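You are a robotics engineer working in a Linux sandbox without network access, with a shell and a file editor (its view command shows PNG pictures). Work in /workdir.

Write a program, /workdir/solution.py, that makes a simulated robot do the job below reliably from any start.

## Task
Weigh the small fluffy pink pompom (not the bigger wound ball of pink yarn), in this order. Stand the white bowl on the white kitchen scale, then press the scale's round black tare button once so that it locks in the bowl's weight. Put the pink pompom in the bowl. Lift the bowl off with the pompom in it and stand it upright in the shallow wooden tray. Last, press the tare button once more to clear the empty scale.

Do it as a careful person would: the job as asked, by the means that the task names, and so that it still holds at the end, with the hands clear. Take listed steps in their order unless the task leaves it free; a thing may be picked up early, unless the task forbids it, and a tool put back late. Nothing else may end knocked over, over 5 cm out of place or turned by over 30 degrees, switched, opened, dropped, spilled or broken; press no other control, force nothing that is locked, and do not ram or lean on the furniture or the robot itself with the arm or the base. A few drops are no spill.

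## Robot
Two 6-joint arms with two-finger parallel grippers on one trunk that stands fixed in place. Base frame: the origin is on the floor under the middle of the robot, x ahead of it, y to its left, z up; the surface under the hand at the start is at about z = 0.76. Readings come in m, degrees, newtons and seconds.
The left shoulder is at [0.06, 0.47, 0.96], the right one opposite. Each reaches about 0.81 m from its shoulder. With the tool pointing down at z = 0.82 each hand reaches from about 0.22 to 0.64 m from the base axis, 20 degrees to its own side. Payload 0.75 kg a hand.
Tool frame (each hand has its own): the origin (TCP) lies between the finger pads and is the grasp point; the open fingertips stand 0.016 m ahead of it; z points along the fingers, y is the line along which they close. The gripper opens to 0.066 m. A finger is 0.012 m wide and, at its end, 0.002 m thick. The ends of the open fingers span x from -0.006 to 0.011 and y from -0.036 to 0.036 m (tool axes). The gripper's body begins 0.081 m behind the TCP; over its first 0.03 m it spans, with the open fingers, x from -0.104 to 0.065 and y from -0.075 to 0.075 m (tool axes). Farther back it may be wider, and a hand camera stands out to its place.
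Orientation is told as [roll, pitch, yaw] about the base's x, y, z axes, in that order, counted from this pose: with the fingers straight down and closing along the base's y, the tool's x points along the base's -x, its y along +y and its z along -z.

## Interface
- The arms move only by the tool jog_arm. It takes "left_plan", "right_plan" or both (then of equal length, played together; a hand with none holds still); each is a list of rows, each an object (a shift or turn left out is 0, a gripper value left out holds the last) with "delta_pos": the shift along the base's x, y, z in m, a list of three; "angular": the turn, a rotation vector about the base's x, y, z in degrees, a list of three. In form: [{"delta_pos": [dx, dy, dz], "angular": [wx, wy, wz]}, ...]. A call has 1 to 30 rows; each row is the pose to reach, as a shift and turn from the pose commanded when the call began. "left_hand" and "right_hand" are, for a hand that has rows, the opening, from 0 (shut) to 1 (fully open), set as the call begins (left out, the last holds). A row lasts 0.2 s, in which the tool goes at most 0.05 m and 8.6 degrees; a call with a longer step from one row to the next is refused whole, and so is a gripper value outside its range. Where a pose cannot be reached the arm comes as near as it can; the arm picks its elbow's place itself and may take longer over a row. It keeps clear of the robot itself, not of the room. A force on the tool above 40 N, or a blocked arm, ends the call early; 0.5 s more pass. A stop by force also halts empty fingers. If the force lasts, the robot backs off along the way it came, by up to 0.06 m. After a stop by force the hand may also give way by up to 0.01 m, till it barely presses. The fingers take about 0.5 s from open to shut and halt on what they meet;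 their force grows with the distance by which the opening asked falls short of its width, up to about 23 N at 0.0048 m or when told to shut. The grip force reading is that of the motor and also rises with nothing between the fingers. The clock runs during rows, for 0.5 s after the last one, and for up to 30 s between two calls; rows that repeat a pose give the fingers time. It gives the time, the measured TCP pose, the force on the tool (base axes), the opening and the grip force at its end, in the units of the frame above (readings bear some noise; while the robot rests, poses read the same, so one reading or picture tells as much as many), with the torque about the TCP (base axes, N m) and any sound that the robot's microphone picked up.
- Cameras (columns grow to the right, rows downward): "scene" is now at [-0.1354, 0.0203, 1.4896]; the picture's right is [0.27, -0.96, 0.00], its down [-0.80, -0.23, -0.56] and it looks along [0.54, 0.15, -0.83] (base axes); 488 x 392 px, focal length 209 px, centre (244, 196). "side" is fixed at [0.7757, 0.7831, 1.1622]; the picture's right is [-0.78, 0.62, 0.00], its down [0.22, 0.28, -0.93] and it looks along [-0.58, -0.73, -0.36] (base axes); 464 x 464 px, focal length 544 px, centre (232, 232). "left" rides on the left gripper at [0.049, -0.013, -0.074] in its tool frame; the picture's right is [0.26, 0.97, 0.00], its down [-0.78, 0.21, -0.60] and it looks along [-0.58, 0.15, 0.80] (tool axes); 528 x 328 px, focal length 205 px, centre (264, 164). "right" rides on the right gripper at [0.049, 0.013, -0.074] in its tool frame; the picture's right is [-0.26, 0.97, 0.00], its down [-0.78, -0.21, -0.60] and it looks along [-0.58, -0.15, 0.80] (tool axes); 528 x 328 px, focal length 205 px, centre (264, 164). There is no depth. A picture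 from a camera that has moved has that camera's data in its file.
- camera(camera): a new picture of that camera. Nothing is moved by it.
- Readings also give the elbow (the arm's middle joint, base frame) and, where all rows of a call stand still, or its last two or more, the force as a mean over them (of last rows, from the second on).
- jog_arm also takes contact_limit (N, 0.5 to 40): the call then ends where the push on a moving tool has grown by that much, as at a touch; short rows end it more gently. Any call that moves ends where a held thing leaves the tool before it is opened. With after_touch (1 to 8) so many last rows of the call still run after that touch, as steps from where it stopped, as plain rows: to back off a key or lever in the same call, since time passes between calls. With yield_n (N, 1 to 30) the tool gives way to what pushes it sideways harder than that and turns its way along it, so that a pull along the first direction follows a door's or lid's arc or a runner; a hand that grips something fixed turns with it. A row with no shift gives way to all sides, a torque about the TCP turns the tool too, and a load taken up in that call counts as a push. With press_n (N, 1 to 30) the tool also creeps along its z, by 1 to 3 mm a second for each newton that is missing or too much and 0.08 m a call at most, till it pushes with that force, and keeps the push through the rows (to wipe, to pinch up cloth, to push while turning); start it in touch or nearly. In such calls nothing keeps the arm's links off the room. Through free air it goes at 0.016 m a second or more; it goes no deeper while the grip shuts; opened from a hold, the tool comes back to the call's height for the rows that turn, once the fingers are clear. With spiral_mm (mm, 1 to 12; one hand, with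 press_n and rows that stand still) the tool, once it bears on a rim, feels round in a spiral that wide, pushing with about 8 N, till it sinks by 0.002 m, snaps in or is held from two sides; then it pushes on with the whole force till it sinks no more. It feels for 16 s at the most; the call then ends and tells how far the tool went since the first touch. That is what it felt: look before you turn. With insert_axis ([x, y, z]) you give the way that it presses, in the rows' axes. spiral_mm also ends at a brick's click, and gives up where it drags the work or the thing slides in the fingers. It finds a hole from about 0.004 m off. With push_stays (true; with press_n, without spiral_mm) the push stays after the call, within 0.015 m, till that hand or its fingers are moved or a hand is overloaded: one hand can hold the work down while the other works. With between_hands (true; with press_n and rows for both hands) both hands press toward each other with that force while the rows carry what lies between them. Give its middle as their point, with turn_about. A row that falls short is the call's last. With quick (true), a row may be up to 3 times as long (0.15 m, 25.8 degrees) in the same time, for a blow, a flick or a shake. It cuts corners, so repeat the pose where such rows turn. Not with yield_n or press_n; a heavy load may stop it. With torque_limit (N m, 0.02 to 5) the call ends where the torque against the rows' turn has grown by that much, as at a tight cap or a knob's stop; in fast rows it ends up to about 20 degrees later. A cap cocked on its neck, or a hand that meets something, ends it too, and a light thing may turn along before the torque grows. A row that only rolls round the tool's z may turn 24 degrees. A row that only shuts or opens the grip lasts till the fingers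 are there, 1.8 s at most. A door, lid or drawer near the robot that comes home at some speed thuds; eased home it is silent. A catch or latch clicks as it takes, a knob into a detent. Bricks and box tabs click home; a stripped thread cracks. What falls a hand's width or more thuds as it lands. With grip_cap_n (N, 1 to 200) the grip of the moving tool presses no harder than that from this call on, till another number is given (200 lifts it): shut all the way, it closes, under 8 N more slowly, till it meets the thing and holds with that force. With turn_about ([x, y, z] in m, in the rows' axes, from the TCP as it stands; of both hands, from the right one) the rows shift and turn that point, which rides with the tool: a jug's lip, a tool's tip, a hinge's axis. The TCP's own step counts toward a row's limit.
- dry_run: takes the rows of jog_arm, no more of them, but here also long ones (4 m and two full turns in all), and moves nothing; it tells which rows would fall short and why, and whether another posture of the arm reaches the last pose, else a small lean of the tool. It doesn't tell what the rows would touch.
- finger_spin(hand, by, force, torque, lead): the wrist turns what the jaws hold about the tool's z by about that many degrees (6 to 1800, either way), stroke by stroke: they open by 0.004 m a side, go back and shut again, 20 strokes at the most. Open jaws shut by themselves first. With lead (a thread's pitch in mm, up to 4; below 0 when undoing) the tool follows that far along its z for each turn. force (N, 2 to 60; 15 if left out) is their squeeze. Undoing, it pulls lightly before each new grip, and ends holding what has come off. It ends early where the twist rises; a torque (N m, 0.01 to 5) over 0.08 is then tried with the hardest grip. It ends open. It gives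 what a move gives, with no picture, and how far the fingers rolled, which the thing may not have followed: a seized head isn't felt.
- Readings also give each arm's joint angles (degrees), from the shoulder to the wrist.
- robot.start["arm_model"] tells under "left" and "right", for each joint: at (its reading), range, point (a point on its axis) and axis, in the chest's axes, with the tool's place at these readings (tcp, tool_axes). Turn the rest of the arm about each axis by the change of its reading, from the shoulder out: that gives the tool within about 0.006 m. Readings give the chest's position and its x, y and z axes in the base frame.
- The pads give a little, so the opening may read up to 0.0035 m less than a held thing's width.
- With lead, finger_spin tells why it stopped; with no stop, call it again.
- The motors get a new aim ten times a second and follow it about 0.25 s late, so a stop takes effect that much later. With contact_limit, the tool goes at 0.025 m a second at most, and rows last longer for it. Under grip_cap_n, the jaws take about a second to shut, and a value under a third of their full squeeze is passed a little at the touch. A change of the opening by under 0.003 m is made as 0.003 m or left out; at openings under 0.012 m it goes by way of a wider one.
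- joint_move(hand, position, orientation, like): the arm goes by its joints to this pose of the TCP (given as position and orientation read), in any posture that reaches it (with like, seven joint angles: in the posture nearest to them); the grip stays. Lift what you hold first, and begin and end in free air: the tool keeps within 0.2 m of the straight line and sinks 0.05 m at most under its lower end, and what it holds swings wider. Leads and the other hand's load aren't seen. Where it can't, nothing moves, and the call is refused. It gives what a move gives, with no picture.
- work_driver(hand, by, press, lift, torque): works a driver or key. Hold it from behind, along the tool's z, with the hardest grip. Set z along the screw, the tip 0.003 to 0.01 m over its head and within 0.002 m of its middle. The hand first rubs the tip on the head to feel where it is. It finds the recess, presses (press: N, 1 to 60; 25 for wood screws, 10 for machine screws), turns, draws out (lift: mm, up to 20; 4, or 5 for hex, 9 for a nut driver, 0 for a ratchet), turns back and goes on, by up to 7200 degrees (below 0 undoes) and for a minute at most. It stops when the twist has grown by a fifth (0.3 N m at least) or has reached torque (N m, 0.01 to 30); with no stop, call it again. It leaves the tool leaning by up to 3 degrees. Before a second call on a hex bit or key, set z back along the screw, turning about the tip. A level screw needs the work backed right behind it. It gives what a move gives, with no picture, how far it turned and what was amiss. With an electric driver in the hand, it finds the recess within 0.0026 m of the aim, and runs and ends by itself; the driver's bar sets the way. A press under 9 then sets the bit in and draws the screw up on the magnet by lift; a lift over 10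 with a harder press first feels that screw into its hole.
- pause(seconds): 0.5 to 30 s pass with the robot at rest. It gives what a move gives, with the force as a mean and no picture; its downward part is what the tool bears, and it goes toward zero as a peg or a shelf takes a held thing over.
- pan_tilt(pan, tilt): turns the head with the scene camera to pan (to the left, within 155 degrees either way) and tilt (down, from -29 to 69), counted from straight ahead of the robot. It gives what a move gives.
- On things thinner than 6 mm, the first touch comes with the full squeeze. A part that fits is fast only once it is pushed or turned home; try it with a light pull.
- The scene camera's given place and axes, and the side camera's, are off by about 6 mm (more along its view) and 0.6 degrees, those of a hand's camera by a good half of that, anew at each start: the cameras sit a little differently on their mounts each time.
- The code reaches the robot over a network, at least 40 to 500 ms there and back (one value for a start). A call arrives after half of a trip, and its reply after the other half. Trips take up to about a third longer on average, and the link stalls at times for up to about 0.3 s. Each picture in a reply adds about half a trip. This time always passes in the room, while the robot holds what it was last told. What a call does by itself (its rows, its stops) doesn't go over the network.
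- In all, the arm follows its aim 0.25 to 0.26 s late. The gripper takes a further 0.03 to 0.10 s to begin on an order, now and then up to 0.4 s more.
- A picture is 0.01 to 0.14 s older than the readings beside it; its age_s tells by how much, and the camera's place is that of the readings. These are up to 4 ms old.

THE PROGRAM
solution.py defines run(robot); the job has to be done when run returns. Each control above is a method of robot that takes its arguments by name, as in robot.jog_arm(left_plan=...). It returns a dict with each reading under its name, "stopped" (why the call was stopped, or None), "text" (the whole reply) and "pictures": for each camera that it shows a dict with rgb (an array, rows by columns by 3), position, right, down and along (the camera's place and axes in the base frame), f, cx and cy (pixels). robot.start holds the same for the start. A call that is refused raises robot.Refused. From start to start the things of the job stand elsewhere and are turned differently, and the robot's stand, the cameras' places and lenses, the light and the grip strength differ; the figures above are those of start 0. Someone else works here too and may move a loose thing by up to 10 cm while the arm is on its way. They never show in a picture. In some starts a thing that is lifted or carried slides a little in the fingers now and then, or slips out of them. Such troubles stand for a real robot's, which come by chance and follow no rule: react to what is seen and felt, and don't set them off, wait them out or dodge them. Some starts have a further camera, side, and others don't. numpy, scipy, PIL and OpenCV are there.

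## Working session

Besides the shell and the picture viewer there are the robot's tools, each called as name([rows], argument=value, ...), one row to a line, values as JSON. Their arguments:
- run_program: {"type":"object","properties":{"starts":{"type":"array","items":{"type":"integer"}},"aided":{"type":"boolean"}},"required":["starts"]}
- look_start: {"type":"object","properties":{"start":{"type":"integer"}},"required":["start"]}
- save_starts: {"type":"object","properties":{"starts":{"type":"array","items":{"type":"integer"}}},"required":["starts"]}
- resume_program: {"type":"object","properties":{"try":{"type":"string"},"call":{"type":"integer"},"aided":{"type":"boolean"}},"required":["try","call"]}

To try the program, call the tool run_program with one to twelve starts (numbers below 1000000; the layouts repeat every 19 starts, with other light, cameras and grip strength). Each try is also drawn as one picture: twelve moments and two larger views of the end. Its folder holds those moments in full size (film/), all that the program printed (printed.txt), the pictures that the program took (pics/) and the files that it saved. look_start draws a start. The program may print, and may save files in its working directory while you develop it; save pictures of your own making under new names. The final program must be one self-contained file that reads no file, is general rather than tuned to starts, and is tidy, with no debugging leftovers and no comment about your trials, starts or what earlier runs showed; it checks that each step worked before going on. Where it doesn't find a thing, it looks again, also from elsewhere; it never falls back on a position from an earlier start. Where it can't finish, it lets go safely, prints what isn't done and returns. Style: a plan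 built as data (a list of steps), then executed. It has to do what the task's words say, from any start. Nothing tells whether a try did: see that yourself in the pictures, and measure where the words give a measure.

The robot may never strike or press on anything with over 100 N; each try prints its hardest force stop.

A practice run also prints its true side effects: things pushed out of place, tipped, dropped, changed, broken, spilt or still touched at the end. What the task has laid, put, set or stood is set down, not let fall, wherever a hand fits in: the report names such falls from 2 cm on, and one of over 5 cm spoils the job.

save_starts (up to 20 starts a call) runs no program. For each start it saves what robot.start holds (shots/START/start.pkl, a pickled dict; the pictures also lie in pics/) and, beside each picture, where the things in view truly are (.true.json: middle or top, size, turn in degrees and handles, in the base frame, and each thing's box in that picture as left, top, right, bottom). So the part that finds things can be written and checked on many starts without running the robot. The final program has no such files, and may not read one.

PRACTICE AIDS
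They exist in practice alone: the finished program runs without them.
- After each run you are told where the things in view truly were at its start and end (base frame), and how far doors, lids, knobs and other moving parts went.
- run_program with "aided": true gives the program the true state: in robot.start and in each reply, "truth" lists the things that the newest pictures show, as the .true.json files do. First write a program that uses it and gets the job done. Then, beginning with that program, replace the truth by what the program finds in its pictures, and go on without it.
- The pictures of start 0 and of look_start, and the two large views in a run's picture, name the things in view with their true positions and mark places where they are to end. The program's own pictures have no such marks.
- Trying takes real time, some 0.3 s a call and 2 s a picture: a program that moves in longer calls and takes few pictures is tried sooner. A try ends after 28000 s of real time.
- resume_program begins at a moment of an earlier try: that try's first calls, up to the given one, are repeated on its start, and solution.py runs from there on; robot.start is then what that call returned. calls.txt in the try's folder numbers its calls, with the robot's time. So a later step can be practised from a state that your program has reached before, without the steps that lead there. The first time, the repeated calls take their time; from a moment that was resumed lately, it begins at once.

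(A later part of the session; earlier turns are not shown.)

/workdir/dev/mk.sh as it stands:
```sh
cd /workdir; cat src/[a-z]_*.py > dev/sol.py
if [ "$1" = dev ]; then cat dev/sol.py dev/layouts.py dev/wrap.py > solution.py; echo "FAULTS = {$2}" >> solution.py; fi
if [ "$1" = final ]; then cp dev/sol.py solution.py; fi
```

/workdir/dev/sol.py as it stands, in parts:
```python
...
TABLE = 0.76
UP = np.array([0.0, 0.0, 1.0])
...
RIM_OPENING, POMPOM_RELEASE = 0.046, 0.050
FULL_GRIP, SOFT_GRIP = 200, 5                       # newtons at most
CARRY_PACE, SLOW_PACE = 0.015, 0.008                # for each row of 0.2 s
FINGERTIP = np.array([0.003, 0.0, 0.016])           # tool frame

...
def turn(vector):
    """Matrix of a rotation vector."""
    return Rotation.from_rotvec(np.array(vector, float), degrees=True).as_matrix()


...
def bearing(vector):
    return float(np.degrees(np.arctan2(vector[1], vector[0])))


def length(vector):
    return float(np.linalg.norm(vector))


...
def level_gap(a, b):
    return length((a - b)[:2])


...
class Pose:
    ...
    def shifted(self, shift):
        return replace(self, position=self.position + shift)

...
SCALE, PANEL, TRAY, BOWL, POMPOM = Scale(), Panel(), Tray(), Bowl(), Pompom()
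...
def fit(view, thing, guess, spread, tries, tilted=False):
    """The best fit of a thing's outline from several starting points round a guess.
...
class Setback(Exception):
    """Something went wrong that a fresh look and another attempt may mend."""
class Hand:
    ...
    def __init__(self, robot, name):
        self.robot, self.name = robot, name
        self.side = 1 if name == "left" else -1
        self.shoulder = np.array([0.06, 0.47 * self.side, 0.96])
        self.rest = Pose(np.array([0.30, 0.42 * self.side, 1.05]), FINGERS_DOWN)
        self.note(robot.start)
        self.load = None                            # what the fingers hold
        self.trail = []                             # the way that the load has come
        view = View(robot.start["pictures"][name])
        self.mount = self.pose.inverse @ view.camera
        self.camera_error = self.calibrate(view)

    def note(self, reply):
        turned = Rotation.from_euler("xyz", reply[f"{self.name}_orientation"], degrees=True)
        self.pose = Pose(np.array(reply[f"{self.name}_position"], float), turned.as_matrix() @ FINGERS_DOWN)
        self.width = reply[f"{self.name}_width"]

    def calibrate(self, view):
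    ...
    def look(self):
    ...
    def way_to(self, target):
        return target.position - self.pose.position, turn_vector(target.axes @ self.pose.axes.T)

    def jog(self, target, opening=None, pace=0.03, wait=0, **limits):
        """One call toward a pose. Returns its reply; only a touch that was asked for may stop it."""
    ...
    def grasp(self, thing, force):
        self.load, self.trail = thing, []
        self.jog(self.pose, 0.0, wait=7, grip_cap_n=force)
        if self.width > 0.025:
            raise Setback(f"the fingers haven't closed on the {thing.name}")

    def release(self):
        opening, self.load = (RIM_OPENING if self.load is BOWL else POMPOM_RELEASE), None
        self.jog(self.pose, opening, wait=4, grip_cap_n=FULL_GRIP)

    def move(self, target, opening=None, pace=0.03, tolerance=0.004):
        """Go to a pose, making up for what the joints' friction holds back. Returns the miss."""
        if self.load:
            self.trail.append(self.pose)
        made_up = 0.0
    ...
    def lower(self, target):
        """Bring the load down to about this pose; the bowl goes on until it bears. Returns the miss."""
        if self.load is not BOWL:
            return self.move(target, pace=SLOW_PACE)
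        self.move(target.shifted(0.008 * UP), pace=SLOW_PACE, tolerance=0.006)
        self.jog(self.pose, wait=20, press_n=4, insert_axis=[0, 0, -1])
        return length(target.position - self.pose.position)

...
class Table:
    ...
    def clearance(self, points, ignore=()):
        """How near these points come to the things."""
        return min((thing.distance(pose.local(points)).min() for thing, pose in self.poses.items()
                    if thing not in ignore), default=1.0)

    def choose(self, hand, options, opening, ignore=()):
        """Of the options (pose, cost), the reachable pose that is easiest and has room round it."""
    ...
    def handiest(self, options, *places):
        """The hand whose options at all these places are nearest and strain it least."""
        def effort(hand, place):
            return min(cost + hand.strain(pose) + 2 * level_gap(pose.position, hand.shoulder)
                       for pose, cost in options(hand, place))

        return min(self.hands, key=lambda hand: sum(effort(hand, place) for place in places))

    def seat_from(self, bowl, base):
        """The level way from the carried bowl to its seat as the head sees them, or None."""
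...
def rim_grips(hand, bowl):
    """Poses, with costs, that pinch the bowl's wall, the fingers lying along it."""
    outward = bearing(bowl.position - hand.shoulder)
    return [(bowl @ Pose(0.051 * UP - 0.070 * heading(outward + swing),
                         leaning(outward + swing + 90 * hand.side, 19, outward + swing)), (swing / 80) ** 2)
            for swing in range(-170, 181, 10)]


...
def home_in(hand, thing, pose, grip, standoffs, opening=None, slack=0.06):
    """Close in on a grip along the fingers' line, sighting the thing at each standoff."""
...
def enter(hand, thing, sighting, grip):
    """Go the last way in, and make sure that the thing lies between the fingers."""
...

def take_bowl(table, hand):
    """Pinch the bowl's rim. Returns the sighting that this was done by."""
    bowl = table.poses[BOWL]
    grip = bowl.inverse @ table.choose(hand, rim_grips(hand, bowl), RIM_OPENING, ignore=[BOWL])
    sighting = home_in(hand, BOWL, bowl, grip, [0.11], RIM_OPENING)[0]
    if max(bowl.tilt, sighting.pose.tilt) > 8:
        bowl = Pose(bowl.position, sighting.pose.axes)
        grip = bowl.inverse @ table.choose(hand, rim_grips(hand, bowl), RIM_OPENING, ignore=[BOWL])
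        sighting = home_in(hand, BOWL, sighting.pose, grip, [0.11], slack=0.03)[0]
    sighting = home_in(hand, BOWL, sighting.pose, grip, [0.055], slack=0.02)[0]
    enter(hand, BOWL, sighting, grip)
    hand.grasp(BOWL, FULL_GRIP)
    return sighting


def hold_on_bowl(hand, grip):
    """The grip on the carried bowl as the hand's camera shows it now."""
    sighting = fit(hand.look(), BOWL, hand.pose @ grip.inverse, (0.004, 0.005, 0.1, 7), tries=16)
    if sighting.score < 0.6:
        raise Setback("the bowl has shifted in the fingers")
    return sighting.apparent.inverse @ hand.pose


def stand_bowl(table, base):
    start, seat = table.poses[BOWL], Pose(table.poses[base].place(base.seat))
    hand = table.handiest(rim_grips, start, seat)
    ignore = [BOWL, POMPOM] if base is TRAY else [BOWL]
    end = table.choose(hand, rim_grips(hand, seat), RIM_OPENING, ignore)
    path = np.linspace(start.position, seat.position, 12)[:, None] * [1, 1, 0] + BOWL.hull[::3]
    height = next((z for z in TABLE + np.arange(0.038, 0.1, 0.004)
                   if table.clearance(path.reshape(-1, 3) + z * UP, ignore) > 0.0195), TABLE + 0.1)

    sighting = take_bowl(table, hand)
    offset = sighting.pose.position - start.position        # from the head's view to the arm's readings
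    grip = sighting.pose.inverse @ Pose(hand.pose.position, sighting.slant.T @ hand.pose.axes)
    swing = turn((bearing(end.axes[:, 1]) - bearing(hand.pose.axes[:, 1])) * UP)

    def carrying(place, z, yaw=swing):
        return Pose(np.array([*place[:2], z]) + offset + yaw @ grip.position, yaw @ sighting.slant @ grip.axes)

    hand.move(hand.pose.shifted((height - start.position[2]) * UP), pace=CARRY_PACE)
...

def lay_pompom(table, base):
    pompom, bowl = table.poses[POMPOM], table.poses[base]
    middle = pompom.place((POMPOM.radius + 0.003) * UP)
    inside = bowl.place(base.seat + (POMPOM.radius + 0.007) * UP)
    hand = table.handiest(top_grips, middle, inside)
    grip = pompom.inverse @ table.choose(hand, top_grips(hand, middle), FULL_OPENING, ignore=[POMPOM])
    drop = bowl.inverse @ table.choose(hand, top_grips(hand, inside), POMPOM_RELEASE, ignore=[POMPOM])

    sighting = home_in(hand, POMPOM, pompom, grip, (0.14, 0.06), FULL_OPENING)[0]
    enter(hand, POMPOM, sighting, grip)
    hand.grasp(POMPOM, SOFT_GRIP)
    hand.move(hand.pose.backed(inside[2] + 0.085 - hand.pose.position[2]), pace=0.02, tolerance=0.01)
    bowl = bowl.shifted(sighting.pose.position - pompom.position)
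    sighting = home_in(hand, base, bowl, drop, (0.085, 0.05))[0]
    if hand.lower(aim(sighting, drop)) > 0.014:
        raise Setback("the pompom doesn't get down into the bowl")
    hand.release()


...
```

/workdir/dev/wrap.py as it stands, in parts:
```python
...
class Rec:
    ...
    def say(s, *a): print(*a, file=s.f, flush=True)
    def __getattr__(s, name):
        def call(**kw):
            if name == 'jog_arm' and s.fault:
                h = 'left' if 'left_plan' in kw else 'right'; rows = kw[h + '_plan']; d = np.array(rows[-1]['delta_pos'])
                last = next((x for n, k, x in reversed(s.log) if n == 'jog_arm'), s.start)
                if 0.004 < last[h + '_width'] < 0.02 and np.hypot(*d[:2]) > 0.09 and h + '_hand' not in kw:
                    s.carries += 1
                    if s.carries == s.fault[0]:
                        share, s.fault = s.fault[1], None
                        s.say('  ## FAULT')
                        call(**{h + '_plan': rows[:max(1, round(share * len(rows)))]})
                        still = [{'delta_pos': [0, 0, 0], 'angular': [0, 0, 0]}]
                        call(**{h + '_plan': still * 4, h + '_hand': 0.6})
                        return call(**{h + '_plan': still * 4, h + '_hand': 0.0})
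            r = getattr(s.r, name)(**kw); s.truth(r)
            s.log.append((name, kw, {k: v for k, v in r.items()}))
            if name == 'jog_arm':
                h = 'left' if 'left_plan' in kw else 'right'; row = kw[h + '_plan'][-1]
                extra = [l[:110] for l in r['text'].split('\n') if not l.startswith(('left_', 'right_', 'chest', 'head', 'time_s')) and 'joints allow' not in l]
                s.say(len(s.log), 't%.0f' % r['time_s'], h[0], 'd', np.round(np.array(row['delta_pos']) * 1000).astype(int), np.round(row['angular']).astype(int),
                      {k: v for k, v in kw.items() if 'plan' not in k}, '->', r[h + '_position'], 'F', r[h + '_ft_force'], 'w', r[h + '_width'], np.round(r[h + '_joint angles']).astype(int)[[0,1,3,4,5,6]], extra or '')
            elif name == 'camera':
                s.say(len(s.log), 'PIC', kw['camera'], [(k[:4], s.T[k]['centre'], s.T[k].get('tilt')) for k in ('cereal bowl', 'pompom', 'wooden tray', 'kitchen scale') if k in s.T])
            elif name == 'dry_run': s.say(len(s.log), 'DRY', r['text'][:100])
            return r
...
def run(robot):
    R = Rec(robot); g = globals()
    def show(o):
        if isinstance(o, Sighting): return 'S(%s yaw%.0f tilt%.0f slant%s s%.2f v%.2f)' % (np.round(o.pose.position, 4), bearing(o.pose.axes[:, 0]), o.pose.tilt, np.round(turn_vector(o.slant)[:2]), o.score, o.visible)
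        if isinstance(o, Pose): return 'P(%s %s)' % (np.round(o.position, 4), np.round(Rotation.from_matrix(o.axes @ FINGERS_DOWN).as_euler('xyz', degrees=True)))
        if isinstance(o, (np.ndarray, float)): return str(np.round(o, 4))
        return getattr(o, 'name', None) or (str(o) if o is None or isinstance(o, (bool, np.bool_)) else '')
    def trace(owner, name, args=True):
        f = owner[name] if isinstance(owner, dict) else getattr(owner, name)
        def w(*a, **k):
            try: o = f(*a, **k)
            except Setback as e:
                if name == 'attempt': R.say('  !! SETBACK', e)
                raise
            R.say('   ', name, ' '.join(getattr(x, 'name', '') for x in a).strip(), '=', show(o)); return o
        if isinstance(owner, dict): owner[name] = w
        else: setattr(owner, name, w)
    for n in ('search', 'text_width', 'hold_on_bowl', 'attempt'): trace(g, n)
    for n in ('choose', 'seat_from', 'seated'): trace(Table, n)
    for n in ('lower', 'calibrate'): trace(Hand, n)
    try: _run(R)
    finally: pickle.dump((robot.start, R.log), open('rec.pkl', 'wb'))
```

```bash
cd /workdir && python3 - <<'E'
def sub(f,a,b):
    s=open(f).read(); assert s.count(a)==1,(f,a,s.count(a)); open(f,'w').write(s.replace(a,b))
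sub('src/e_hand.py','''        self.width = reply[f"{self.name}_width"]
''','''        self.width, self.squeeze = reply[f"{self.name}_width"], reply[f"{self.name}_finger_force"]
''')
sub('src/e_hand.py','''        if self.width > 0.025:
            raise Setback(f"the fingers haven't closed on the {thing.name}")
''','''        if self.width > 0.025:
            raise Setback(f"the fingers haven't closed on the {thing.name}")
        self.firm_squeeze = 0.7 * self.squeeze

    def tighten(self):
        """Shut the fingers again if their grip has loosened. Returns whether it is firm."""
        for _ in range(5):
            if self.squeeze < self.firm_squeeze:
                self.jog(self.pose, 0.0, wait=3)
        return self.squeeze >= self.firm_squeeze
''')
sub('src/e_hand.py','''        self.trail = []                             # the way that the load has come
''','''        self.trail = []                             # the way that the load has come
        self.firm_squeeze = 0.0
''')
s=open('src/g_steps.py').read()
a=s.index('def take_bowl'); b=s.index('def lay_pompom')
s=s[:a]+'''def take_bowl(table, hand):
    """Pinch the bowl's rim. Returns the grip, and the bowl's pose in the arm's readings."""
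    bowl = table.poses[BOWL]
    grip = bowl.inverse @ table.choose(hand, rim_grips(hand, bowl), RIM_OPENING, ignore=[BOWL])
    sighting = home_in(hand, BOWL, bowl, grip, [0.11], RIM_OPENING)[0]
    if max(bowl.tilt, sighting.pose.tilt) > 8:
        bowl = Pose(bowl.position, sighting.pose.axes)
        grip = bowl.inverse @ table.choose(hand, rim_grips(hand, bowl), RIM_OPENING, ignore=[BOWL])
        sighting = home_in(hand, BOWL, sighting.pose, grip, [0.11], slack=0.03)[0]
    sighting = home_in(hand, BOWL, sighting.pose, grip, [0.055], slack=0.02)[0]
    enter(hand, BOWL, sighting, grip)
    hand.grasp(BOWL, FULL_GRIP)
    return grip, sighting.pose


def droop(hand, grip):
    """How much lower the carried bowl hangs than its grip was meant to hold it."""
    if hand.tighten():
        view = hand.look()
        meant = hand.pose @ grip.inverse
        sighting = fit(view, BOWL, meant, (0.004, 0.006, 0.1, 7), tries=16)
        if sighting.score > 0.6 and level_gap(sighting.apparent.position, meant.position) < 0.03:
            return max(0.0, (meant.position - sighting.apparent.position)[2])
    hand.trail = [hand.pose]
    raise Setback("the bowl hangs loose in the fingers")


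def carry(hand, grip, target):
    """Take the bowl level to a pose, in short stretches so that a slide is felt in time."""
    start, width, lift = hand.pose, None, 0.0
    shift, rotation = hand.way_to(target)
    for share in np.linspace(0, 1, 2 + int(length(shift) / STRETCH))[1:]:
        if width is None or abs(hand.width - width) > 0.0005 or hand.squeeze < hand.firm_squeeze:
            before, lift, width = lift, droop(hand, grip), hand.width
            if lift > before + 0.006:
                hand.move(hand.pose.shifted((lift - before) * UP), pace=CARRY_PACE)
        place = start.position + share * shift
        hand.move(Pose(np.array([*place[:2], target.position[2] + lift]), turn(share * rotation) @ start.axes),
                  pace=CARRY_PACE, tolerance=0.03 if share < 1 else 0.005)


def stand_bowl(table, base):
    start, seat = table.poses[BOWL], Pose(table.poses[base].place(base.seat))
    hand = table.handiest(rim_grips, start, seat)
    ignore = [BOWL, POMPOM] if base is TRAY else [BOWL]
    end = table.choose(hand, rim_grips(hand, seat), RIM_OPENING, ignore)
    path = np.linspace(start.position, seat.position, 12)[:, None] * [1, 1, 0] + BOWL.hull[::3]
    height = next((z for z in TABLE + np.arange(0.05, 0.1, 0.005)
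                   if table.clearance(path.reshape(-1, 3) + z * UP, ignore) > 0.024), TABLE + 0.1)

    grip, bowl = take_bowl(table, hand)
    offset = bowl.position - start.position                 # from the head's view to the arm's readings
    upright = bowl.inverse @ hand.pose
    swing = turn((bearing(end.axes[:, 1]) - bearing(upright.axes[:, 1])) * UP)
    lifted = Pose(np.array([*start.position[:2], height]) + offset) @ upright
    hand.move(hand.pose.shifted((height - start.position[2]) * UP), pace=CARRY_PACE)
    if bowl.tilt > 1:
        hand.move(lifted, pace=CARRY_PACE)
    for _ in range(4):
        over = Pose(np.array([*seat.position[:2], height]) + offset, swing) @ upright
        carry(hand, grip, over)
        lift = droop(hand, grip)
        carried = Pose(hand.pose.position - swing @ upright.position - offset - lift * UP)
        way = table.seat_from(carried, base)
        if way is None:
            break
        seat = Pose(np.array([*(carried.position + way)[:2], seat.position[2]]))
        if length(way) < 0.012:
            break
    if hand.lower(Pose(seat.position + offset + lift * UP, swing) @ upright) > 0.025:
        raise Setback(f"the bowl doesn't get down on the {base.name}")
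    hand.release()


'''+s[b:]
open('src/g_steps.py','w').write(s)
sub('src/a_head.py','FINGERTIP =','STRETCH = 0.035                                     # of a carry, between checks of the grip\nFINGERTIP =')
sub('dev/wrap.py',"'hold_on_bowl'","'droop'")
s=open('dev/wrap.py').read()
a=s.index("                last = next("); b=s.index("            r = getattr")
s=s[:a]+'''                last = next((x for n, k, x in reversed(s.log) if n == 'jog_arm'), s.start)
                if kw.get(h + '_hand') == 0 and 'grip_cap_n' in kw: s.carries += 1; s.origin = np.array(last[h + '_position'])
                elif s.carries == s.fault[0] and 0.004 < last[h + '_width'] < 0.02 and h + '_hand' not in kw:
                    gone = [np.hypot(*(np.array(last[h + '_position']) + row['delta_pos'] - s.origin)[:2]) for row in rows]
                    if gone[-1] > s.fault[1]:
                        k, s.fault = next(i for i, g in enumerate(gone) if g > s.fault[1]), None
                        s.say('  ## FAULT')
                        call(**{h + '_plan': rows[:k + 1]})
                        still = [{'delta_pos': [0, 0, 0], 'angular': [0, 0, 0]}]
                        call(**{h + '_plan': still * 4, h + '_hand': 0.6})
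                        return call(**{h + '_plan': still * 4, h + '_hand': 0.0})
'''+s[b:]
s=s.replace("'w', r[h + '_width'],","'w', r[h + '_width'], round(r[h + '_finger_force']), next((('B', t['centre'], t['tilt']) for t in r.get('truth', []) if t['name'] == 'cereal bowl' and 0.004 < r[h + '_width'] < 0.03), ''),")
s=s.replace("np.round(r[h + '_joint angles']).astype(int)[[0,1,3,4,5,6]], ","")
open('dev/wrap.py','w').write(s)
E
bash dev/mk.sh dev "2:(1,0.09), 8:(1,0.22), 3:(2,0.07), 10:(2,0.12), 7:(3,0.12), 6:(3,0.22)"; python3 -c "import ast;ast.parse(open('solution.py').read())"; python3 -m pyflakes dev/sol.py 2>/dev/null | head
```

```text
(no output)
```

run_program(starts=[11], aided=true)

```text
start 11: the program ran to its end; ended at 184 s after 140 calls; force stops 0; side effects: none; picture: runs/011_start11/film.png
truly, at the start (base frame, m): cereal bowl middle [0.443, -0.231, 0.794], turned -17.0 degrees; kitchen scale pan top [0.448, 0.0, 0.778], turned -90.0 degrees; kitchen scale tare button middle [0.344, -0.055, 0.779], slid to -0.0 (shut 0.0, open 0.002); pompom middle [0.424, 0.147, 0.78]; bowl top [0.443, -0.231, 0.768], turned -17.0 degrees; wooden tray top [0.398, 0.32, 0.763], turned 166.0 degrees; kitchen scale middle [0.43, 0.0, 0.769], turned -90.0 degrees; pompom tie middle [0.479, 0.147, 0.764]; wooden tray middle [0.398, 0.32, 0.775], turned 166.0 degrees; cream second upper arch middle [0.589, 0.21, 0.781], turned to 168.0 degrees (shut 0.0, open 180.0); cream second lower arch middle [0.589, 0.21, 0.772], turned to 168.0 degrees (shut 0.0, open 180.0); pompom middle [0.659, 0.148, 0.786]; pompom maker half middle [0.672, 0.214, 0.785], turned 1.0 degrees; pompom hanging loop middle [0.675, 0.099, 0.765]; pompom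 maker middle [0.672, 0.214, 0.768], turned 1.0 degrees; index card middle [0.525, -0.405, 0.761], turned -87.0 degrees
truly, at the end (base frame, m): cereal bowl middle [0.395, 0.322, 0.798], turned 5.0 degrees; kitchen scale pan top [0.448, 0.0, 0.778], turned -90.0 degrees; kitchen scale tare button middle [0.344, -0.055, 0.779], slid to -0.0 (shut 0.0, open 0.002); pompom middle [0.4, 0.321, 0.792]; bowl top [0.395, 0.322, 0.772], turned 5.0 degrees; wooden tray top [0.398, 0.32, 0.763], turned 166.0 degrees; pompom tie middle [0.392, 0.348, 0.78]; wooden tray middle [0.398, 0.32, 0.775], turned 166.0 degrees; pompom maker half middle [0.55, 0.51, 0.785], turned -78.0 degrees; red first upper arch middle [0.544, 0.505, 0.782], turned to 0.0 degrees (shut 0.0, open 180.0); index card middle [0.525, -0.405, 0.761], turned -87.0 degrees; red first lower arch middle [0.544, 0.505, 0.771], turned to 0.0 degrees (shut 0.0, open 180.0); ink pad middle [0.565, -0.55, 0.768], turned -90.0 degrees; rubber stamp middle [0.63, -0.445, 0.798], turned -84.0 degrees; orange first upper arch middle [0.549, 0.654, 0.781], turned to 0.0 degrees (shut 0.0, open 180.0); pompom maker half middle [0.565, 0.655, 0.785], turned -98.0 degrees
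truly, parts that move: kitchen scale tare button slides from 0 (shut) to 2 (open) mm: -0 at the start, -0 to 2 on the way, -0 at the end; cream second upper arch turns from 0 (shut) to 180 (open) degrees: 168 at the start, 168 to 168 on the way, 168 at the end; cream second lower arch turns from 0 (shut) to 180 (open) degrees: 168 at the start, 168 to 168 on the way, 168 at the end; red first upper arch turns from 0 (shut) to 180 (open) degrees: 0 at the start, 0 to 0 on the way, 0 at the end; red first lower arch turns from 0 (shut) to 180 (open) degrees: 0 at the start, 0 to 0 on the way, 0 at the end; orange first upper arch turns from 0 (shut) to 180 (open) degrees: 0 at the start, 0 to 0 on the way, 0 at the end; yarn winder spindle turns from 0 (shut) to 360 (open) degrees: 0 at the start, 0 to 0 on the way, 0 at the end; cream first upper arch turns from 0 (shut) to 180 (open) degrees: 172 at the start, 172 to 172 on the way, 172 at the end
Done: stand the bowl on the scale.
Done: tare the scale with the bowl on it.
Done: put the pompom in the bowl.
Done: stand the bowl in the tray.
Done: clear the empty scale.
```

```bash
cd /workdir && grep -E "'B'|droop|seat_from|lower" runs/011_start11/trace.txt | sed -E "s/\{[^}]*\} //; s/F \[[^]]*\] //" | cut -c1-140
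```

```text
17 t20 r d [0 0 0] [0 0 0] -> [0.4229, -0.2993, 0.8114] w 0.009 33 ('B', [0.443, -0.231, 0.794], 0) 
18 t22 r d [ 0  0 50] [0 0 0] -> [0.4135, -0.3028, 0.8401] w 0.0088 33 ('B', [0.431, -0.236, 0.816], 7) 
19 t23 r d [ 9  4 21] [ 1 -3 -1] -> [0.4227, -0.2986, 0.8617] w 0.0088 33 ('B', [0.442, -0.232, 0.839], 5) 
    droop right = 0.0039
21 t25 r d [ 1 33  3] [0 0 0] -> [0.4257, -0.267, 0.8744] w 0.0088 33 ('B', [0.446, -0.2, 0.853], 5) 
22 t26 r d [-1 34 -9] [ 0  1 -1] -> [0.4261, -0.2343, 0.8699] w 0.0088 32 ('B', [0.446, -0.169, 0.848], 5) 
23 t27 r d [-1 34 -5] [0 1 0] -> [0.425, -0.1994, 0.8646] w 0.0088 33 ('B', [0.446, -0.134, 0.842], 5) 
24 t29 r d [ 1 32  1] [0 0 0] -> [0.4273, -0.1674, 0.8649] w 0.0088 33 ('B', [0.448, -0.103, 0.842], 5) 
25 t30 r d [ 0 33  0] [0 0 0] -> [0.427, -0.1351, 0.8653] w 0.0088 33 ('B', [0.448, -0.071, 0.842], 5) 
26 t31 r d [ 1 33  0] [0 0 0] -> [0.4282, -0.1016, 0.8637] w 0.0088 33 ('B', [0.45, -0.037, 0.84], 5) 
27 t33 r d [ 1 33  2] [0 0 0] -> [0.4308, -0.0701, 0.8645] w 0.0088 33 ('B', [0.453, -0.006, 0.841], 6) 
    droop right = 0.0039
    seat_from scale = [-0.0006  0.0027 -0.    ]
30 t35 r d [ -1   3 -23] [0 0 0] -> [0.4334, -0.0648, 0.846] w 0.0088 33 ('B', [0.456, -0.001, 0.822], 5) 
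31 t40 r d [0 0 0] [0 0 0] -> [0.435, -0.0629, 0.8344] w 0.0087 33 ('B', [0.458, 0.001, 0.814], 3) 
    lower right = 0.006
68 t90 l d [0 0 0] [0 0 0] -> [0.4171, 0.1507, 0.7784] w 0.0101 5 ('B', [0.459, -0.001, 0.812], 0) 
69 t92 l d [  1  -1 120] [0 0 0] -> [0.416, 0.1518, 0.875] w 0.0101 4 ('B', [0.459, -0.001, 0.812], 0) 
70 t93 l d [ 2 -2 23] [-2 -2  0] -> [0.4196, 0.1489, 0.8984] w 0.0101 4 ('B', [0.459, -0.001, 0.812], 0) 
71 t95 l d [  29 -136   -1] [-7 -6  0] -> [0.4511, 0.0126, 0.9146] w 0.0101 4 ('B', [0.459, -0.001, 0.812], 0) 
72 t96 l d [ -3   0 -17] [1 2 0] -> [0.4492, 0.0125, 0.8978] w 0.0101 4 ('B', [0.459, -0.001, 0.812], 0) 
74 t97 l d [11  7  0] [-2  4  0] -> [0.4592, 0.0175, 0.8976] w 0.0101 5 ('B', [0.459, -0.001, 0.812], 0) 
75 t98 l d [  2  -4 -34] [0 0 0] -> [0.4623, 0.013, 0.8695] w 0.0101 4 ('B', [0.459, -0.001, 0.812], 0) 
76 t99 l d [-1  0 -6] [0 0 0] -> [0.4604, 0.0137, 0.8606] w 0.0101 4 ('B', [0.459, -0.001, 0.812], 0) 
78 t102 l d [  0  -9 -45] [ 1 -2  0] -> [0.4611, 0.0057, 0.8173] w 0.0101 4 ('B', [0.459, -0.001, 0.812], 0) 
    lower left = 0.0032
98 t127 l d [0 0 0] [0 0 0] -> [0.4414, 0.0698, 0.8309] w 0.0088 33 ('B', [0.459, -0.004, 0.812], 1) 
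99 t128 l d [ 0  0 37] [0 0 0] -> [0.4361, 0.0746, 0.8384] w 0.0088 33 ('B', [0.453, 0.003, 0.815], 5) 
100 t129 l d [ 5 -5 30] [-2 -2  1] -> [0.4415, 0.0704, 0.8629] w 0.0088 33 ('B', [0.46, -0.001, 0.841], 4) 
101 t130 l d [ 0 -1  5] [-1 -1  0] -> [0.4437, 0.0682, 0.8712] w 0.0088 32 ('B', [0.463, -0.003, 0.851], 3) 
    droop left = 0.0014
103 t132 l d [-9 30 -2] [0 0 3] -> [0.4362, 0.0953, 0.8732] w 0.0088 33 ('B', [0.457, 0.024, 0.853], 2) 
104 t133 l d [-10  34  -4] [0 1 3] -> [0.4267, 0.1291, 0.8726] w 0.0088 33 ('B', [0.451, 0.059, 0.852], 3) 
105 t135 l d [-9 31 -3] [0 0 2] -> [0.4173, 0.1589, 0.8733] w 0.0088 34 ('B', [0.445, 0.09, 0.853], 3) 
106 t136 l d [-8 32 -4] [0 0 3] -> [0.4088, 0.1918, 0.8713] w 0.0088 33 ('B', [0.439, 0.125, 0.851], 3) 
107 t137 l d [-9 30 -2] [0 0 3] -> [0.4006, 0.2204, 0.8726] w 0.0088 33 ('B', [0.433, 0.155, 0.853], 2) 
108 t139 l d [-9 32 -3] [0 0 3] -> [0.3908, 0.2517, 0.8721] w 0.0088 33 ('B', [0.426, 0.188, 0.852], 3) 
109 t140 l d [-8 31 -3] [0 0 3] -> [0.3827, 0.2834, 0.8708] w 0.0088 34 ('B', [0.421, 0.222, 0.851], 2) 
110 t141 l d [-9 30 -1] [0 0 3] -> [0.3742, 0.3127, 0.8699] w 0.0088 33 ('B', [0.415, 0.254, 0.849], 3) 
111 t143 l d [-9 32 -1] [0 0 2] -> [0.3662, 0.3446, 0.8719] w 0.0088 33 ('B', [0.41, 0.289, 0.851], 3) 
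112 t144 l d [-9 30 -3] [0 0 3] -> [0.3581, 0.3741, 0.8704] w 0.0088 33 ('B', [0.404, 0.321, 0.849], 3) 
    droop left = 0.0019
    seat_from tray = [-0.0074  0.0019 -0.    ]
115 t147 l d [ -7   2 -43] [0 0 0] -> [0.3513, 0.3756, 0.8377] w 0.0088 33 ('B', [0.396, 0.32, 0.818], 2) 
116 t148 l d [ -1   2 -11] [1 2 0] -> [0.3478, 0.3785, 0.8259] w 0.0088 33 ('B', [0.392, 0.323, 0.804], 3) 
117 t153 l d [0 0 0] [0 0 0] -> [0.3516, 0.3779, 0.8179] w 0.0088 33 ('B', [0.396, 0.321, 0.799], 1) 
    lower left = 0.0018
```

run_program(starts=[2,8,3,10,7,6], aided=true)

```text
start 2: the program ran to its end; ended at 236 s after 177 calls; force stops 0; side effects: none; picture: runs/012_start2/film.png
truly, at the start (base frame, m): cereal bowl middle [0.385, -0.282, 0.794], turned 103.0 degrees; kitchen scale pan top [0.448, 0.0, 0.778], turned -90.0 degrees; kitchen scale tare button middle [0.344, -0.055, 0.779], slid to -0.0 (shut 0.0, open 0.002); pompom middle [0.424, 0.147, 0.78]; bowl top [0.385, -0.282, 0.768], turned 103.0 degrees; wooden tray top [0.343, 0.344, 0.763], turned -84.0 degrees; kitchen scale middle [0.43, 0.0, 0.769], turned -90.0 degrees; pompom tie middle [0.479, 0.147, 0.764]; wooden tray middle [0.343, 0.344, 0.775], turned -84.0 degrees; cream second upper arch middle [0.589, 0.21, 0.781], turned to 168.0 degrees (shut 0.0, open 180.0); cream second lower arch middle [0.589, 0.21, 0.772], turned to 168.0 degrees (shut 0.0, open 180.0); pompom middle [0.659, 0.148, 0.786]; pompom hanging loop middle [0.675, 0.099, 0.765]; pompom maker half middle [0.672, 0.214, 0.785], turned 1.0 degrees; pompom maker middle [0.672, 0.214, 0.768], turned 1.0 degrees
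truly, at the end (base frame, m): cereal bowl middle [0.346, 0.349, 0.798], turned 82.0 degrees; kitchen scale pan top [0.448, 0.0, 0.778], turned -90.0 degrees; kitchen scale tare button middle [0.344, -0.055, 0.779], slid to -0.0 (shut 0.0, open 0.002); pompom middle [0.352, 0.346, 0.792]; bowl top [0.346, 0.349, 0.772], turned 82.0 degrees; wooden tray top [0.343, 0.344, 0.763], turned -84.0 degrees; pompom tie middle [0.354, 0.371, 0.779]; wooden tray middle [0.343, 0.344, 0.775], turned -84.0 degrees; pompom maker half middle [0.55, 0.51, 0.785], turned -78.0 degrees; red first upper arch middle [0.544, 0.505, 0.782], turned to 0.0 degrees (shut 0.0, open 180.0); index card middle [0.525, -0.405, 0.761], turned -87.0 degrees; red first lower arch middle [0.544, 0.505, 0.771], turned to 0.0 degrees (shut 0.0, open 180.0); red second upper arch middle [0.556, 0.515, 0.782], turned to -0.0 degrees (shut 0.0, open 180.0); red second lower arch middle [0.556, 0.515, 0.771], turned to -0.0 degrees (shut 0.0, open 180.0); pompom maker middle [0.55, 0.51, 0.768], turned -78.0 degrees; ink pad middle [0.565, -0.55, 0.768], turned -90.0 degrees
truly, parts that move: kitchen scale tare button slides from 0 (shut) to 2 (open) mm: -0 at the start, -0 to 2 on the way, -0 at the end; cream second upper arch turns from 0 (shut) to 180 (open) degrees: 168 at the start, 168 to 168 on the way, 168 at the end; cream second lower arch turns from 0 (shut) to 180 (open) degrees: 168 at the start, 168 to 168 on the way, 168 at the end; red first upper arch turns from 0 (shut) to 180 (open) degrees: 0 at the start, 0 to 0 on the way, 0 at the end; red first lower arch turns from 0 (shut) to 180 (open) degrees: 0 at the start, 0 to 0 on the way, 0 at the end; red second upper arch turns from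 0 (shut) to 180 (open) degrees: -0 at the start, -0 to -0 on the way, -0 at the end; yarn winder spindle turns from 0 (shut) to 360 (open) degrees: 0 at the start, 0 to 0 on the way, 0 at the end; red second lower arch turns from 0 (shut) to 180 (open) degrees: -0 at the start, -0 to -0 on the way, -0 at the end
Trying to stand the bowl on the scale: the bowl isn't where it was.
Trying to stand the bowl on the scale: the bowl has left the fingers.
Done: stand the bowl on the scale.
Done: tare the scale with the bowl on it.
Done: put the pompom in the bowl.
Done: stand the bowl in the tray.
Done: clear the empty scale.

start 8: the program ran to its end; ended at 210 s after 180 calls; force stops 0; side effects: none; picture: runs/012_start8/film.png
truly, at the start (base frame, m): cereal bowl middle [0.345, -0.308, 0.794], turned -34.0 degrees; kitchen scale pan top [0.448, 0.0, 0.778], turned -90.0 degrees; kitchen scale tare button middle [0.344, -0.055, 0.779], slid to -0.0 (shut 0.0, open 0.002); pompom middle [0.424, 0.147, 0.78]; bowl top [0.345, -0.308, 0.768], turned -34.0 degrees; wooden tray top [0.381, 0.36, 0.763], turned -71.0 degrees; kitchen scale middle [0.43, 0.0, 0.769], turned -90.0 degrees; pompom tie middle [0.479, 0.147, 0.764]; cream second upper arch middle [0.589, 0.21, 0.781], turned to 168.0 degrees (shut 0.0, open 180.0); cream second lower arch middle [0.589, 0.21, 0.772], turned to 168.0 degrees (shut 0.0, open 180.0); wooden tray middle [0.381, 0.36, 0.775], turned -71.0 degrees; index card middle [0.525, -0.405, 0.761], turned -87.0 degrees; pompom middle [0.659, 0.148, 0.786]; pompom maker half middle [0.672, 0.214, 0.785], turned 1.0 degrees; pompom hanging loop middle [0.675, 0.099, 0.765]; loose yarn middle [0.657, -0.271, 0.773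]
truly, at the end (base frame, m): cereal bowl middle [0.383, 0.358, 0.798], turned -37.0 degrees; kitchen scale pan top [0.448, 0.0, 0.778], turned -90.0 degrees; kitchen scale tare button middle [0.344, -0.055, 0.779], slid to -0.0 (shut 0.0, open 0.002); pompom middle [0.389, 0.352, 0.792]; bowl top [0.383, 0.358, 0.772], turned -37.0 degrees; wooden tray top [0.381, 0.36, 0.763], turned -71.0 degrees; pompom tie middle [0.393, 0.378, 0.779]; wooden tray middle [0.381, 0.36, 0.775], turned -71.0 degrees; pompom maker half middle [0.55, 0.51, 0.785], turned -78.0 degrees; red first upper arch middle [0.544, 0.505, 0.782], turned to 0.0 degrees (shut 0.0, open 180.0); index card middle [0.525, -0.405, 0.761], turned -87.0 degrees; red first lower arch middle [0.544, 0.505, 0.771], turned to 0.0 degrees (shut 0.0, open 180.0); pompom maker middle [0.55, 0.51, 0.768], turned -78.0 degrees; ink pad middle [0.565, -0.55, 0.768], turned -90.0 degrees; rubber stamp middle [0.63, -0.445, 0.798], turned -84.0 degrees; orange first upper arch middle [0.549, 0.654, 0.781], turned to 0.0 degrees (shut 0.0, open 180.0)
truly, parts that move: kitchen scale tare button slides from 0 (shut) to 2 (open) mm: -0 at the start, -0 to 2 on the way, -0 at the end; cream second upper arch turns from 0 (shut) to 180 (open) degrees: 168 at the start, 168 to 168 on the way, 168 at the end; cream second lower arch turns from 0 (shut) to 180 (open) degrees: 168 at the start, 168 to 168 on the way, 168 at the end; red first upper arch turns from 0 (shut) to 180 (open) degrees: 0 at the start, 0 to 0 on the way, 0 at the end; red first lower arch turns from 0 (shut) to 180 (open) degrees: 0 at the start, 0 to 0 on the way, 0 at the end; orange first upper arch turns from 0 (shut) to 180 (open) degrees: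 0 at the start, 0 to 0 on the way, 0 at the end; yarn winder spindle turns from 0 (shut) to 360 (open) degrees: 0 at the start, 0 to 0 on the way, 0 at the end; yarn winder crank turns from 0 (shut) to 360 (open) degrees: 0 at the start, 0 to 0 on the way, 0 at the end
Trying to stand the bowl on the scale: the bowl isn't where it was.
Trying to stand the bowl on the scale: the bowl has left the fingers.
Done: stand the bowl on the scale.
Done: tare the scale with the bowl on it.
Done: put the pompom in the bowl.
Done: stand the bowl in the tray.
Done: clear the empty scale.

start 3: the program ran to its end; ended at 244 s after 162 calls; force stops 0; side effects: none; picture: runs/012_start3/film.png
truly, at the start (base frame, m): cereal bowl middle [0.45, -0.245, 0.794], turned 177.0 degrees; kitchen scale pan top [0.448, 0.0, 0.778], turned -90.0 degrees; kitchen scale tare button middle [0.344, -0.055, 0.779], slid to -0.0 (shut 0.0, open 0.002); pompom middle [0.424, 0.147, 0.78]; bowl top [0.45, -0.245, 0.768], turned 177.0 degrees; wooden tray top [0.434, 0.323, 0.763], turned 155.0 degrees; kitchen scale middle [0.43, 0.0, 0.769], turned -90.0 degrees; pompom tie middle [0.479, 0.147, 0.764]; wooden tray middle [0.434, 0.323, 0.775], turned 155.0 degrees; index card middle [0.525, -0.405, 0.761], turned -87.0 degrees; loose yarn middle [0.657, -0.271, 0.773]; cream second upper arch middle [0.589, 0.21, 0.781], turned to 168.0 degrees (shut 0.0, open 180.0); cream second lower arch middle [0.589, 0.21, 0.772], turned to 168.0 degrees (shut 0.0, open 180.0); rubber stamp middle [0.63, -0.445, 0.798], turned -84.0 degrees; pompom middle [0.659, 0.148, 0.786]; pompom maker half middle [0.672, 0.214, 0.785], turned 1.0 degrees
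truly, at the end (base frame, m): cereal bowl middle [0.434, 0.323, 0.798], turned -165.0 degrees; kitchen scale pan top [0.448, 0.0, 0.778], turned -90.0 degrees; kitchen scale tare button middle [0.344, -0.055, 0.779], slid to -0.0 (shut 0.0, open 0.002); pompom middle [0.437, 0.322, 0.792]; bowl top [0.434, 0.323, 0.772], turned -165.0 degrees; wooden tray top [0.434, 0.323, 0.763], turned 155.0 degrees; pompom tie middle [0.466, 0.365, 0.811]; wooden tray middle [0.434, 0.323, 0.775], turned 155.0 degrees; pompom maker half middle [0.55, 0.51, 0.785], turned -78.0 degrees; red first upper arch middle [0.544, 0.505, 0.782], turned to 0.0 degrees (shut 0.0, open 180.0); index card middle [0.525, -0.405, 0.761], turned -87.0 degrees; red first lower arch middle [0.544, 0.505, 0.771], turned to 0.0 degrees (shut 0.0, open 180.0); red second upper arch middle [0.556, 0.515, 0.782], turned to -0.0 degrees (shut 0.0, open 180.0); red second lower arch middle [0.556, 0.515, 0.771], turned to -0.0 degrees (shut 0.0, open 180.0); pompom maker middle [0.55, 0.51, 0.768], turned -78.0 degrees; ink pad middle [0.565, -0.55, 0.768], turned -90.0 degrees
truly, parts that move: kitchen scale tare button slides from 0 (shut) to 2 (open) mm: -0 at the start, -0 to 2 on the way, -0 at the end; cream second upper arch turns from 0 (shut) to 180 (open) degrees: 168 at the start, 168 to 168 on the way, 168 at the end; cream second lower arch turns from 0 (shut) to 180 (open) degrees: 168 at the start, 168 to 168 on the way, 168 at the end; red first upper arch turns from 0 (shut) to 180 (open) degrees: 0 at the start, 0 to 0 on the way, 0 at the end; red first lower arch turns from 0 (shut) to 180 (open) degrees: 0 at the start, 0 to 0 on the way, 0 at the end; orange first upper arch turns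 from 0 (shut) to 180 (open) degrees: 0 at the start, 0 to 0 on the way, 0 at the end; yarn winder spindle turns from 0 (shut) to 360 (open) degrees: 0 at the start, 0 to 0 on the way, 0 at the end; yarn winder crank turns from 0 (shut) to 360 (open) degrees: 0 at the start, 0 to 0 on the way, 0 at the end
Done: stand the bowl on the scale.
Done: tare the scale with the bowl on it.
Trying to put the pompom in the bowl: the pompom has left the fingers.
Done: put the pompom in the bowl.
Done: stand the bowl in the tray.
Done: clear the empty scale.

start 10: the program ran to its end; ended at 261 s after 211 calls; force stops 0; side effects: none; picture: runs/012_start10/film.png
truly, at the start (base frame, m): cereal bowl middle [0.39, -0.26, 0.794], turned -72.0 degrees; kitchen scale pan top [0.448, 0.0, 0.778], turned -90.0 degrees; kitchen scale tare button middle [0.344, -0.055, 0.779], slid to -0.0 (shut 0.0, open 0.002); pompom middle [0.424, 0.147, 0.78]; bowl top [0.39, -0.26, 0.768], turned -72.0 degrees; wooden tray top [0.32, 0.337, 0.763], turned 95.0 degrees; pompom tie middle [0.479, 0.147, 0.764]; kitchen scale middle [0.43, 0.0, 0.769], turned -90.0 degrees; wooden tray middle [0.32, 0.337, 0.775], turned 95.0 degrees; cream second upper arch middle [0.589, 0.21, 0.781], turned to 168.0 degrees (shut 0.0, open 180.0); cream second lower arch middle [0.589, 0.21, 0.772], turned to 168.0 degrees (shut 0.0, open 180.0); pompom middle [0.659, 0.148, 0.786]; pompom maker half middle [0.672, 0.214, 0.785], turned 1.0 degrees; pompom hanging loop middle [0.675, 0.099, 0.765]; pompom maker middle [0.672, 0.214, 0.768], turned 1.0 degrees; index card middle [0.525, -0.405, 0.761], turned -87.0 degrees
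truly, at the end (base frame, m): cereal bowl middle [0.327, 0.346, 0.798], turned -86.0 degrees; kitchen scale pan top [0.448, 0.0, 0.778], turned -90.0 degrees; kitchen scale tare button middle [0.344, -0.055, 0.779], slid to -0.0 (shut 0.0, open 0.002); pompom middle [0.322, 0.344, 0.791]; bowl top [0.327, 0.346, 0.772], turned -86.0 degrees; wooden tray top [0.32, 0.337, 0.763], turned 95.0 degrees; pompom tie middle [0.304, 0.35, 0.8]; wooden tray middle [0.32, 0.337, 0.775], turned 95.0 degrees; pompom maker half middle [0.55, 0.51, 0.785], turned -78.0 degrees; red first upper arch middle [0.544, 0.505, 0.782], turned to 0.0 degrees (shut 0.0, open 180.0); index card middle [0.525, -0.405, 0.761], turned -87.0 degrees; red first lower arch middle [0.544, 0.505, 0.771], turned to 0.0 degrees (shut 0.0, open 180.0); pompom maker middle [0.55, 0.51, 0.768], turned -78.0 degrees; ink pad middle [0.565, -0.55, 0.768], turned -90.0 degrees; rubber stamp middle [0.63, -0.445, 0.798], turned -84.0 degrees; orange first upper arch middle [0.549, 0.654, 0.781], turned to 0.0 degrees (shut 0.0, open 180.0)
truly, parts that move: kitchen scale tare button slides from 0 (shut) to 2 (open) mm: -0 at the start, -0 to 1.9 on the way, -0 at the end; cream second upper arch turns from 0 (shut) to 180 (open) degrees: 168 at the start, 168 to 168 on the way, 168 at the end; cream second lower arch turns from 0 (shut) to 180 (open) degrees: 168 at the start, 168 to 168 on the way, 168 at the end; red first upper arch turns from 0 (shut) to 180 (open) degrees: 0 at the start, 0 to 0 on the way, 0 at the end; red first lower arch turns from 0 (shut) to 180 (open) degrees: 0 at the start, 0 to 0 on the way, 0 at the end; orange first upper arch turns from 0 (shut) to 180 (open) degrees: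 0 at the start, 0 to 0 on the way, 0 at the end; yarn winder spindle turns from 0 (shut) to 360 (open) degrees: 0 at the start, 0 to 0 on the way, 0 at the end; orange first lower arch turns from 0 (shut) to 180 (open) degrees: 0 at the start, 0 to 0 on the way, 0 at the end
Done: stand the bowl on the scale.
Done: tare the scale with the bowl on it.
Trying to put the pompom in the bowl: the pompom has left the fingers.
Trying to put the pompom in the bowl: the fingers don't get round the pompom.
Done: put the pompom in the bowl.
Done: stand the bowl in the tray.
Done: clear the empty scale.

start 7: the program ran to its end; ended at 180 s after 159 calls; force stops 0; side effects: none; picture: runs/012_start7/film.png
truly, at the start (base frame, m): cereal bowl middle [0.361, -0.224, 0.794], turned 12.0 degrees; kitchen scale pan top [0.448, 0.0, 0.778], turned -90.0 degrees; kitchen scale tare button middle [0.344, -0.055, 0.779], slid to -0.0 (shut 0.0, open 0.002); pompom middle [0.424, 0.147, 0.78]; bowl top [0.361, -0.224, 0.768], turned 12.0 degrees; wooden tray top [0.358, 0.328, 0.763], turned -162.0 degrees; kitchen scale middle [0.43, 0.0, 0.769], turned -90.0 degrees; pompom tie middle [0.479, 0.147, 0.764]; wooden tray middle [0.358, 0.328, 0.775], turned -162.0 degrees; index card middle [0.525, -0.405, 0.761], turned -87.0 degrees
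truly, at the end (base frame, m): cereal bowl middle [0.366, 0.333, 0.798], turned -61.0 degrees; kitchen scale pan top [0.448, 0.0, 0.778], turned -90.0 degrees; kitchen scale tare button middle [0.344, -0.055, 0.779], slid to -0.0 (shut 0.0, open 0.002); pompom middle [0.375, 0.336, 0.791]; bowl top [0.366, 0.333, 0.772], turned -61.0 degrees; wooden tray top [0.358, 0.328, 0.763], turned -162.0 degrees; pompom tie middle [0.388, 0.34, 0.779]; wooden tray middle [0.358, 0.328, 0.775], turned -162.0 degrees; index card middle [0.525, -0.405, 0.761], turned -87.0 degrees; pompom maker half middle [0.55, 0.51, 0.785], turned -78.0 degrees; red first upper arch middle [0.544, 0.505, 0.782], turned to 0.0 degrees (shut 0.0, open 180.0); red first lower arch middle [0.544, 0.505, 0.771], turned to 0.0 degrees (shut 0.0, open 180.0); red second upper arch middle [0.556, 0.515, 0.782], turned to -0.0 degrees (shut 0.0, open 180.0); red second lower arch middle [0.556, 0.515, 0.771], turned to -0.0 degrees (shut 0.0, open 180.0); pompom maker middle [0.55, 0.51, 0.768], turned -78.0 degrees; ink pad middle [0.565, -0.55, 0.768], turned -90.0 degrees
truly, parts that move: kitchen scale tare button slides from 0 (shut) to 2 (open) mm: -0 at the start, -0 to 2 on the way, -0 at the end; red first upper arch turns from 0 (shut) to 180 (open) degrees: 0 at the start, 0 to 0 on the way, 0 at the end; red first lower arch turns from 0 (shut) to 180 (open) degrees: 0 at the start, 0 to 0 on the way, 0 at the end; red second upper arch turns from 0 (shut) to 180 (open) degrees: -0 at the start, -0 to -0 on the way, -0 at the end; red second lower arch turns from 0 (shut) to 180 (open) degrees: -0 at the start, -0 to -0 on the way, -0 at the end; yarn winder spindle turns from 0 (shut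) to 360 (open) degrees: 0 at the start, 0 to 0 on the way, 0 at the end; cream second upper arch turns from 0 (shut) to 180 (open) degrees: 168 at the start, 168 to 168 on the way, 168 at the end; cream second lower arch turns from 0 (shut) to 180 (open) degrees: 168 at the start, 168 to 168 on the way, 168 at the end
Done: stand the bowl on the scale.
Done: tare the scale with the bowl on it.
Done: put the pompom in the bowl.
Trying to stand the bowl in the tray: the bowl has left the fingers.
Done: stand the bowl in the tray.
Done: clear the empty scale.

start 6: the program ran to its end; ended at 202 s after 171 calls; force stops 0; side effects: none; picture: runs/012_start6/film.png
truly, at the start (base frame, m): cereal bowl middle [0.448, -0.243, 0.794], turned 16.0 degrees; kitchen scale pan top [0.448, 0.0, 0.778], turned -90.0 degrees; kitchen scale tare button middle [0.344, -0.055, 0.779], slid to -0.0 (shut 0.0, open 0.002); pompom middle [0.424, 0.147, 0.78]; bowl top [0.448, -0.243, 0.768], turned 16.0 degrees; wooden tray top [0.37, 0.325, 0.763], turned 160.0 degrees; kitchen scale middle [0.43, 0.0, 0.769], turned -90.0 degrees; pompom tie middle [0.479, 0.147, 0.764]; wooden tray middle [0.37, 0.325, 0.775], turned 160.0 degrees; cream second upper arch middle [0.589, 0.21, 0.781], turned to 168.0 degrees (shut 0.0, open 180.0); cream second lower arch middle [0.589, 0.21, 0.772], turned to 168.0 degrees (shut 0.0, open 180.0); index card middle [0.525, -0.405, 0.761], turned -87.0 degrees; pompom middle [0.659, 0.148, 0.786]; loose yarn middle [0.657, -0.271, 0.773]; pompom maker half middle [0.672, 0.214, 0.785], turned 1.0 degrees; pompom hanging loop middle [0.675, 0.099, 0.765]
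truly, at the end (base frame, m): cereal bowl middle [0.371, 0.327, 0.798], turned 94.0 degrees; kitchen scale pan top [0.448, 0.0, 0.778], turned -90.0 degrees; pompom middle [0.368, 0.342, 0.792]; bowl top [0.371, 0.327, 0.772], turned 94.0 degrees; wooden tray top [0.37, 0.322, 0.763], turned 160.0 degrees; pompom tie middle [0.351, 0.347, 0.779]; wooden tray middle [0.37, 0.322, 0.775], turned 160.0 degrees; index card middle [0.525, -0.405, 0.761], turned -87.0 degrees; pompom maker half middle [0.55, 0.51, 0.785], turned -78.0 degrees; red first upper arch middle [0.544, 0.505, 0.782], turned to 0.0 degrees (shut 0.0, open 180.0); red first lower arch middle [0.544, 0.505, 0.771], turned to 0.0 degrees (shut 0.0, open 180.0); red second upper arch middle [0.556, 0.515, 0.782], turned to -0.0 degrees (shut 0.0, open 180.0); red second lower arch middle [0.556, 0.515, 0.771], turned to -0.0 degrees (shut 0.0, open 180.0); ink pad middle [0.565, -0.55, 0.768], turned -90.0 degrees; rubber stamp middle [0.63, -0.445, 0.798], turned -84.0 degrees; orange first upper arch middle [0.549, 0.654, 0.781], turned to 0.0 degrees (shut 0.0, open 180.0)
truly, parts that move: kitchen scale tare button slides from 0 (shut) to 2 (open) mm: -0 at the start, -0 to 2 on the way, -0 at the end; cream second upper arch turns from 0 (shut) to 180 (open) degrees: 168 at the start, 168 to 168 on the way, 168 at the end; cream second lower arch turns from 0 (shut) to 180 (open) degrees: 168 at the start, 168 to 168 on the way, 168 at the end; red first upper arch turns from 0 (shut) to 180 (open) degrees: 0 at the start, 0 to 0 on the way, 0 at the end; red first lower arch turns from 0 (shut) to 180 (open) degrees: 0 at the start, 0 to 0 on the way, 0 at the end; red second upper arch turns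 from 0 (shut) to 180 (open) degrees: -0 at the start, -0 to -0 on the way, -0 at the end; red second lower arch turns from 0 (shut) to 180 (open) degrees: -0 at the start, -0 to -0 on the way, -0 at the end; yarn winder spindle turns from 0 (shut) to 360 (open) degrees: 0 at the start, 0 to 0 on the way, 0 at the end
Done: stand the bowl on the scale.
Done: tare the scale with the bowl on it.
Done: put the pompom in the bowl.
Trying to stand the bowl in the tray: the bowl has left the fingers.
Done: stand the bowl in the tray.
Done: clear the empty scale.
```

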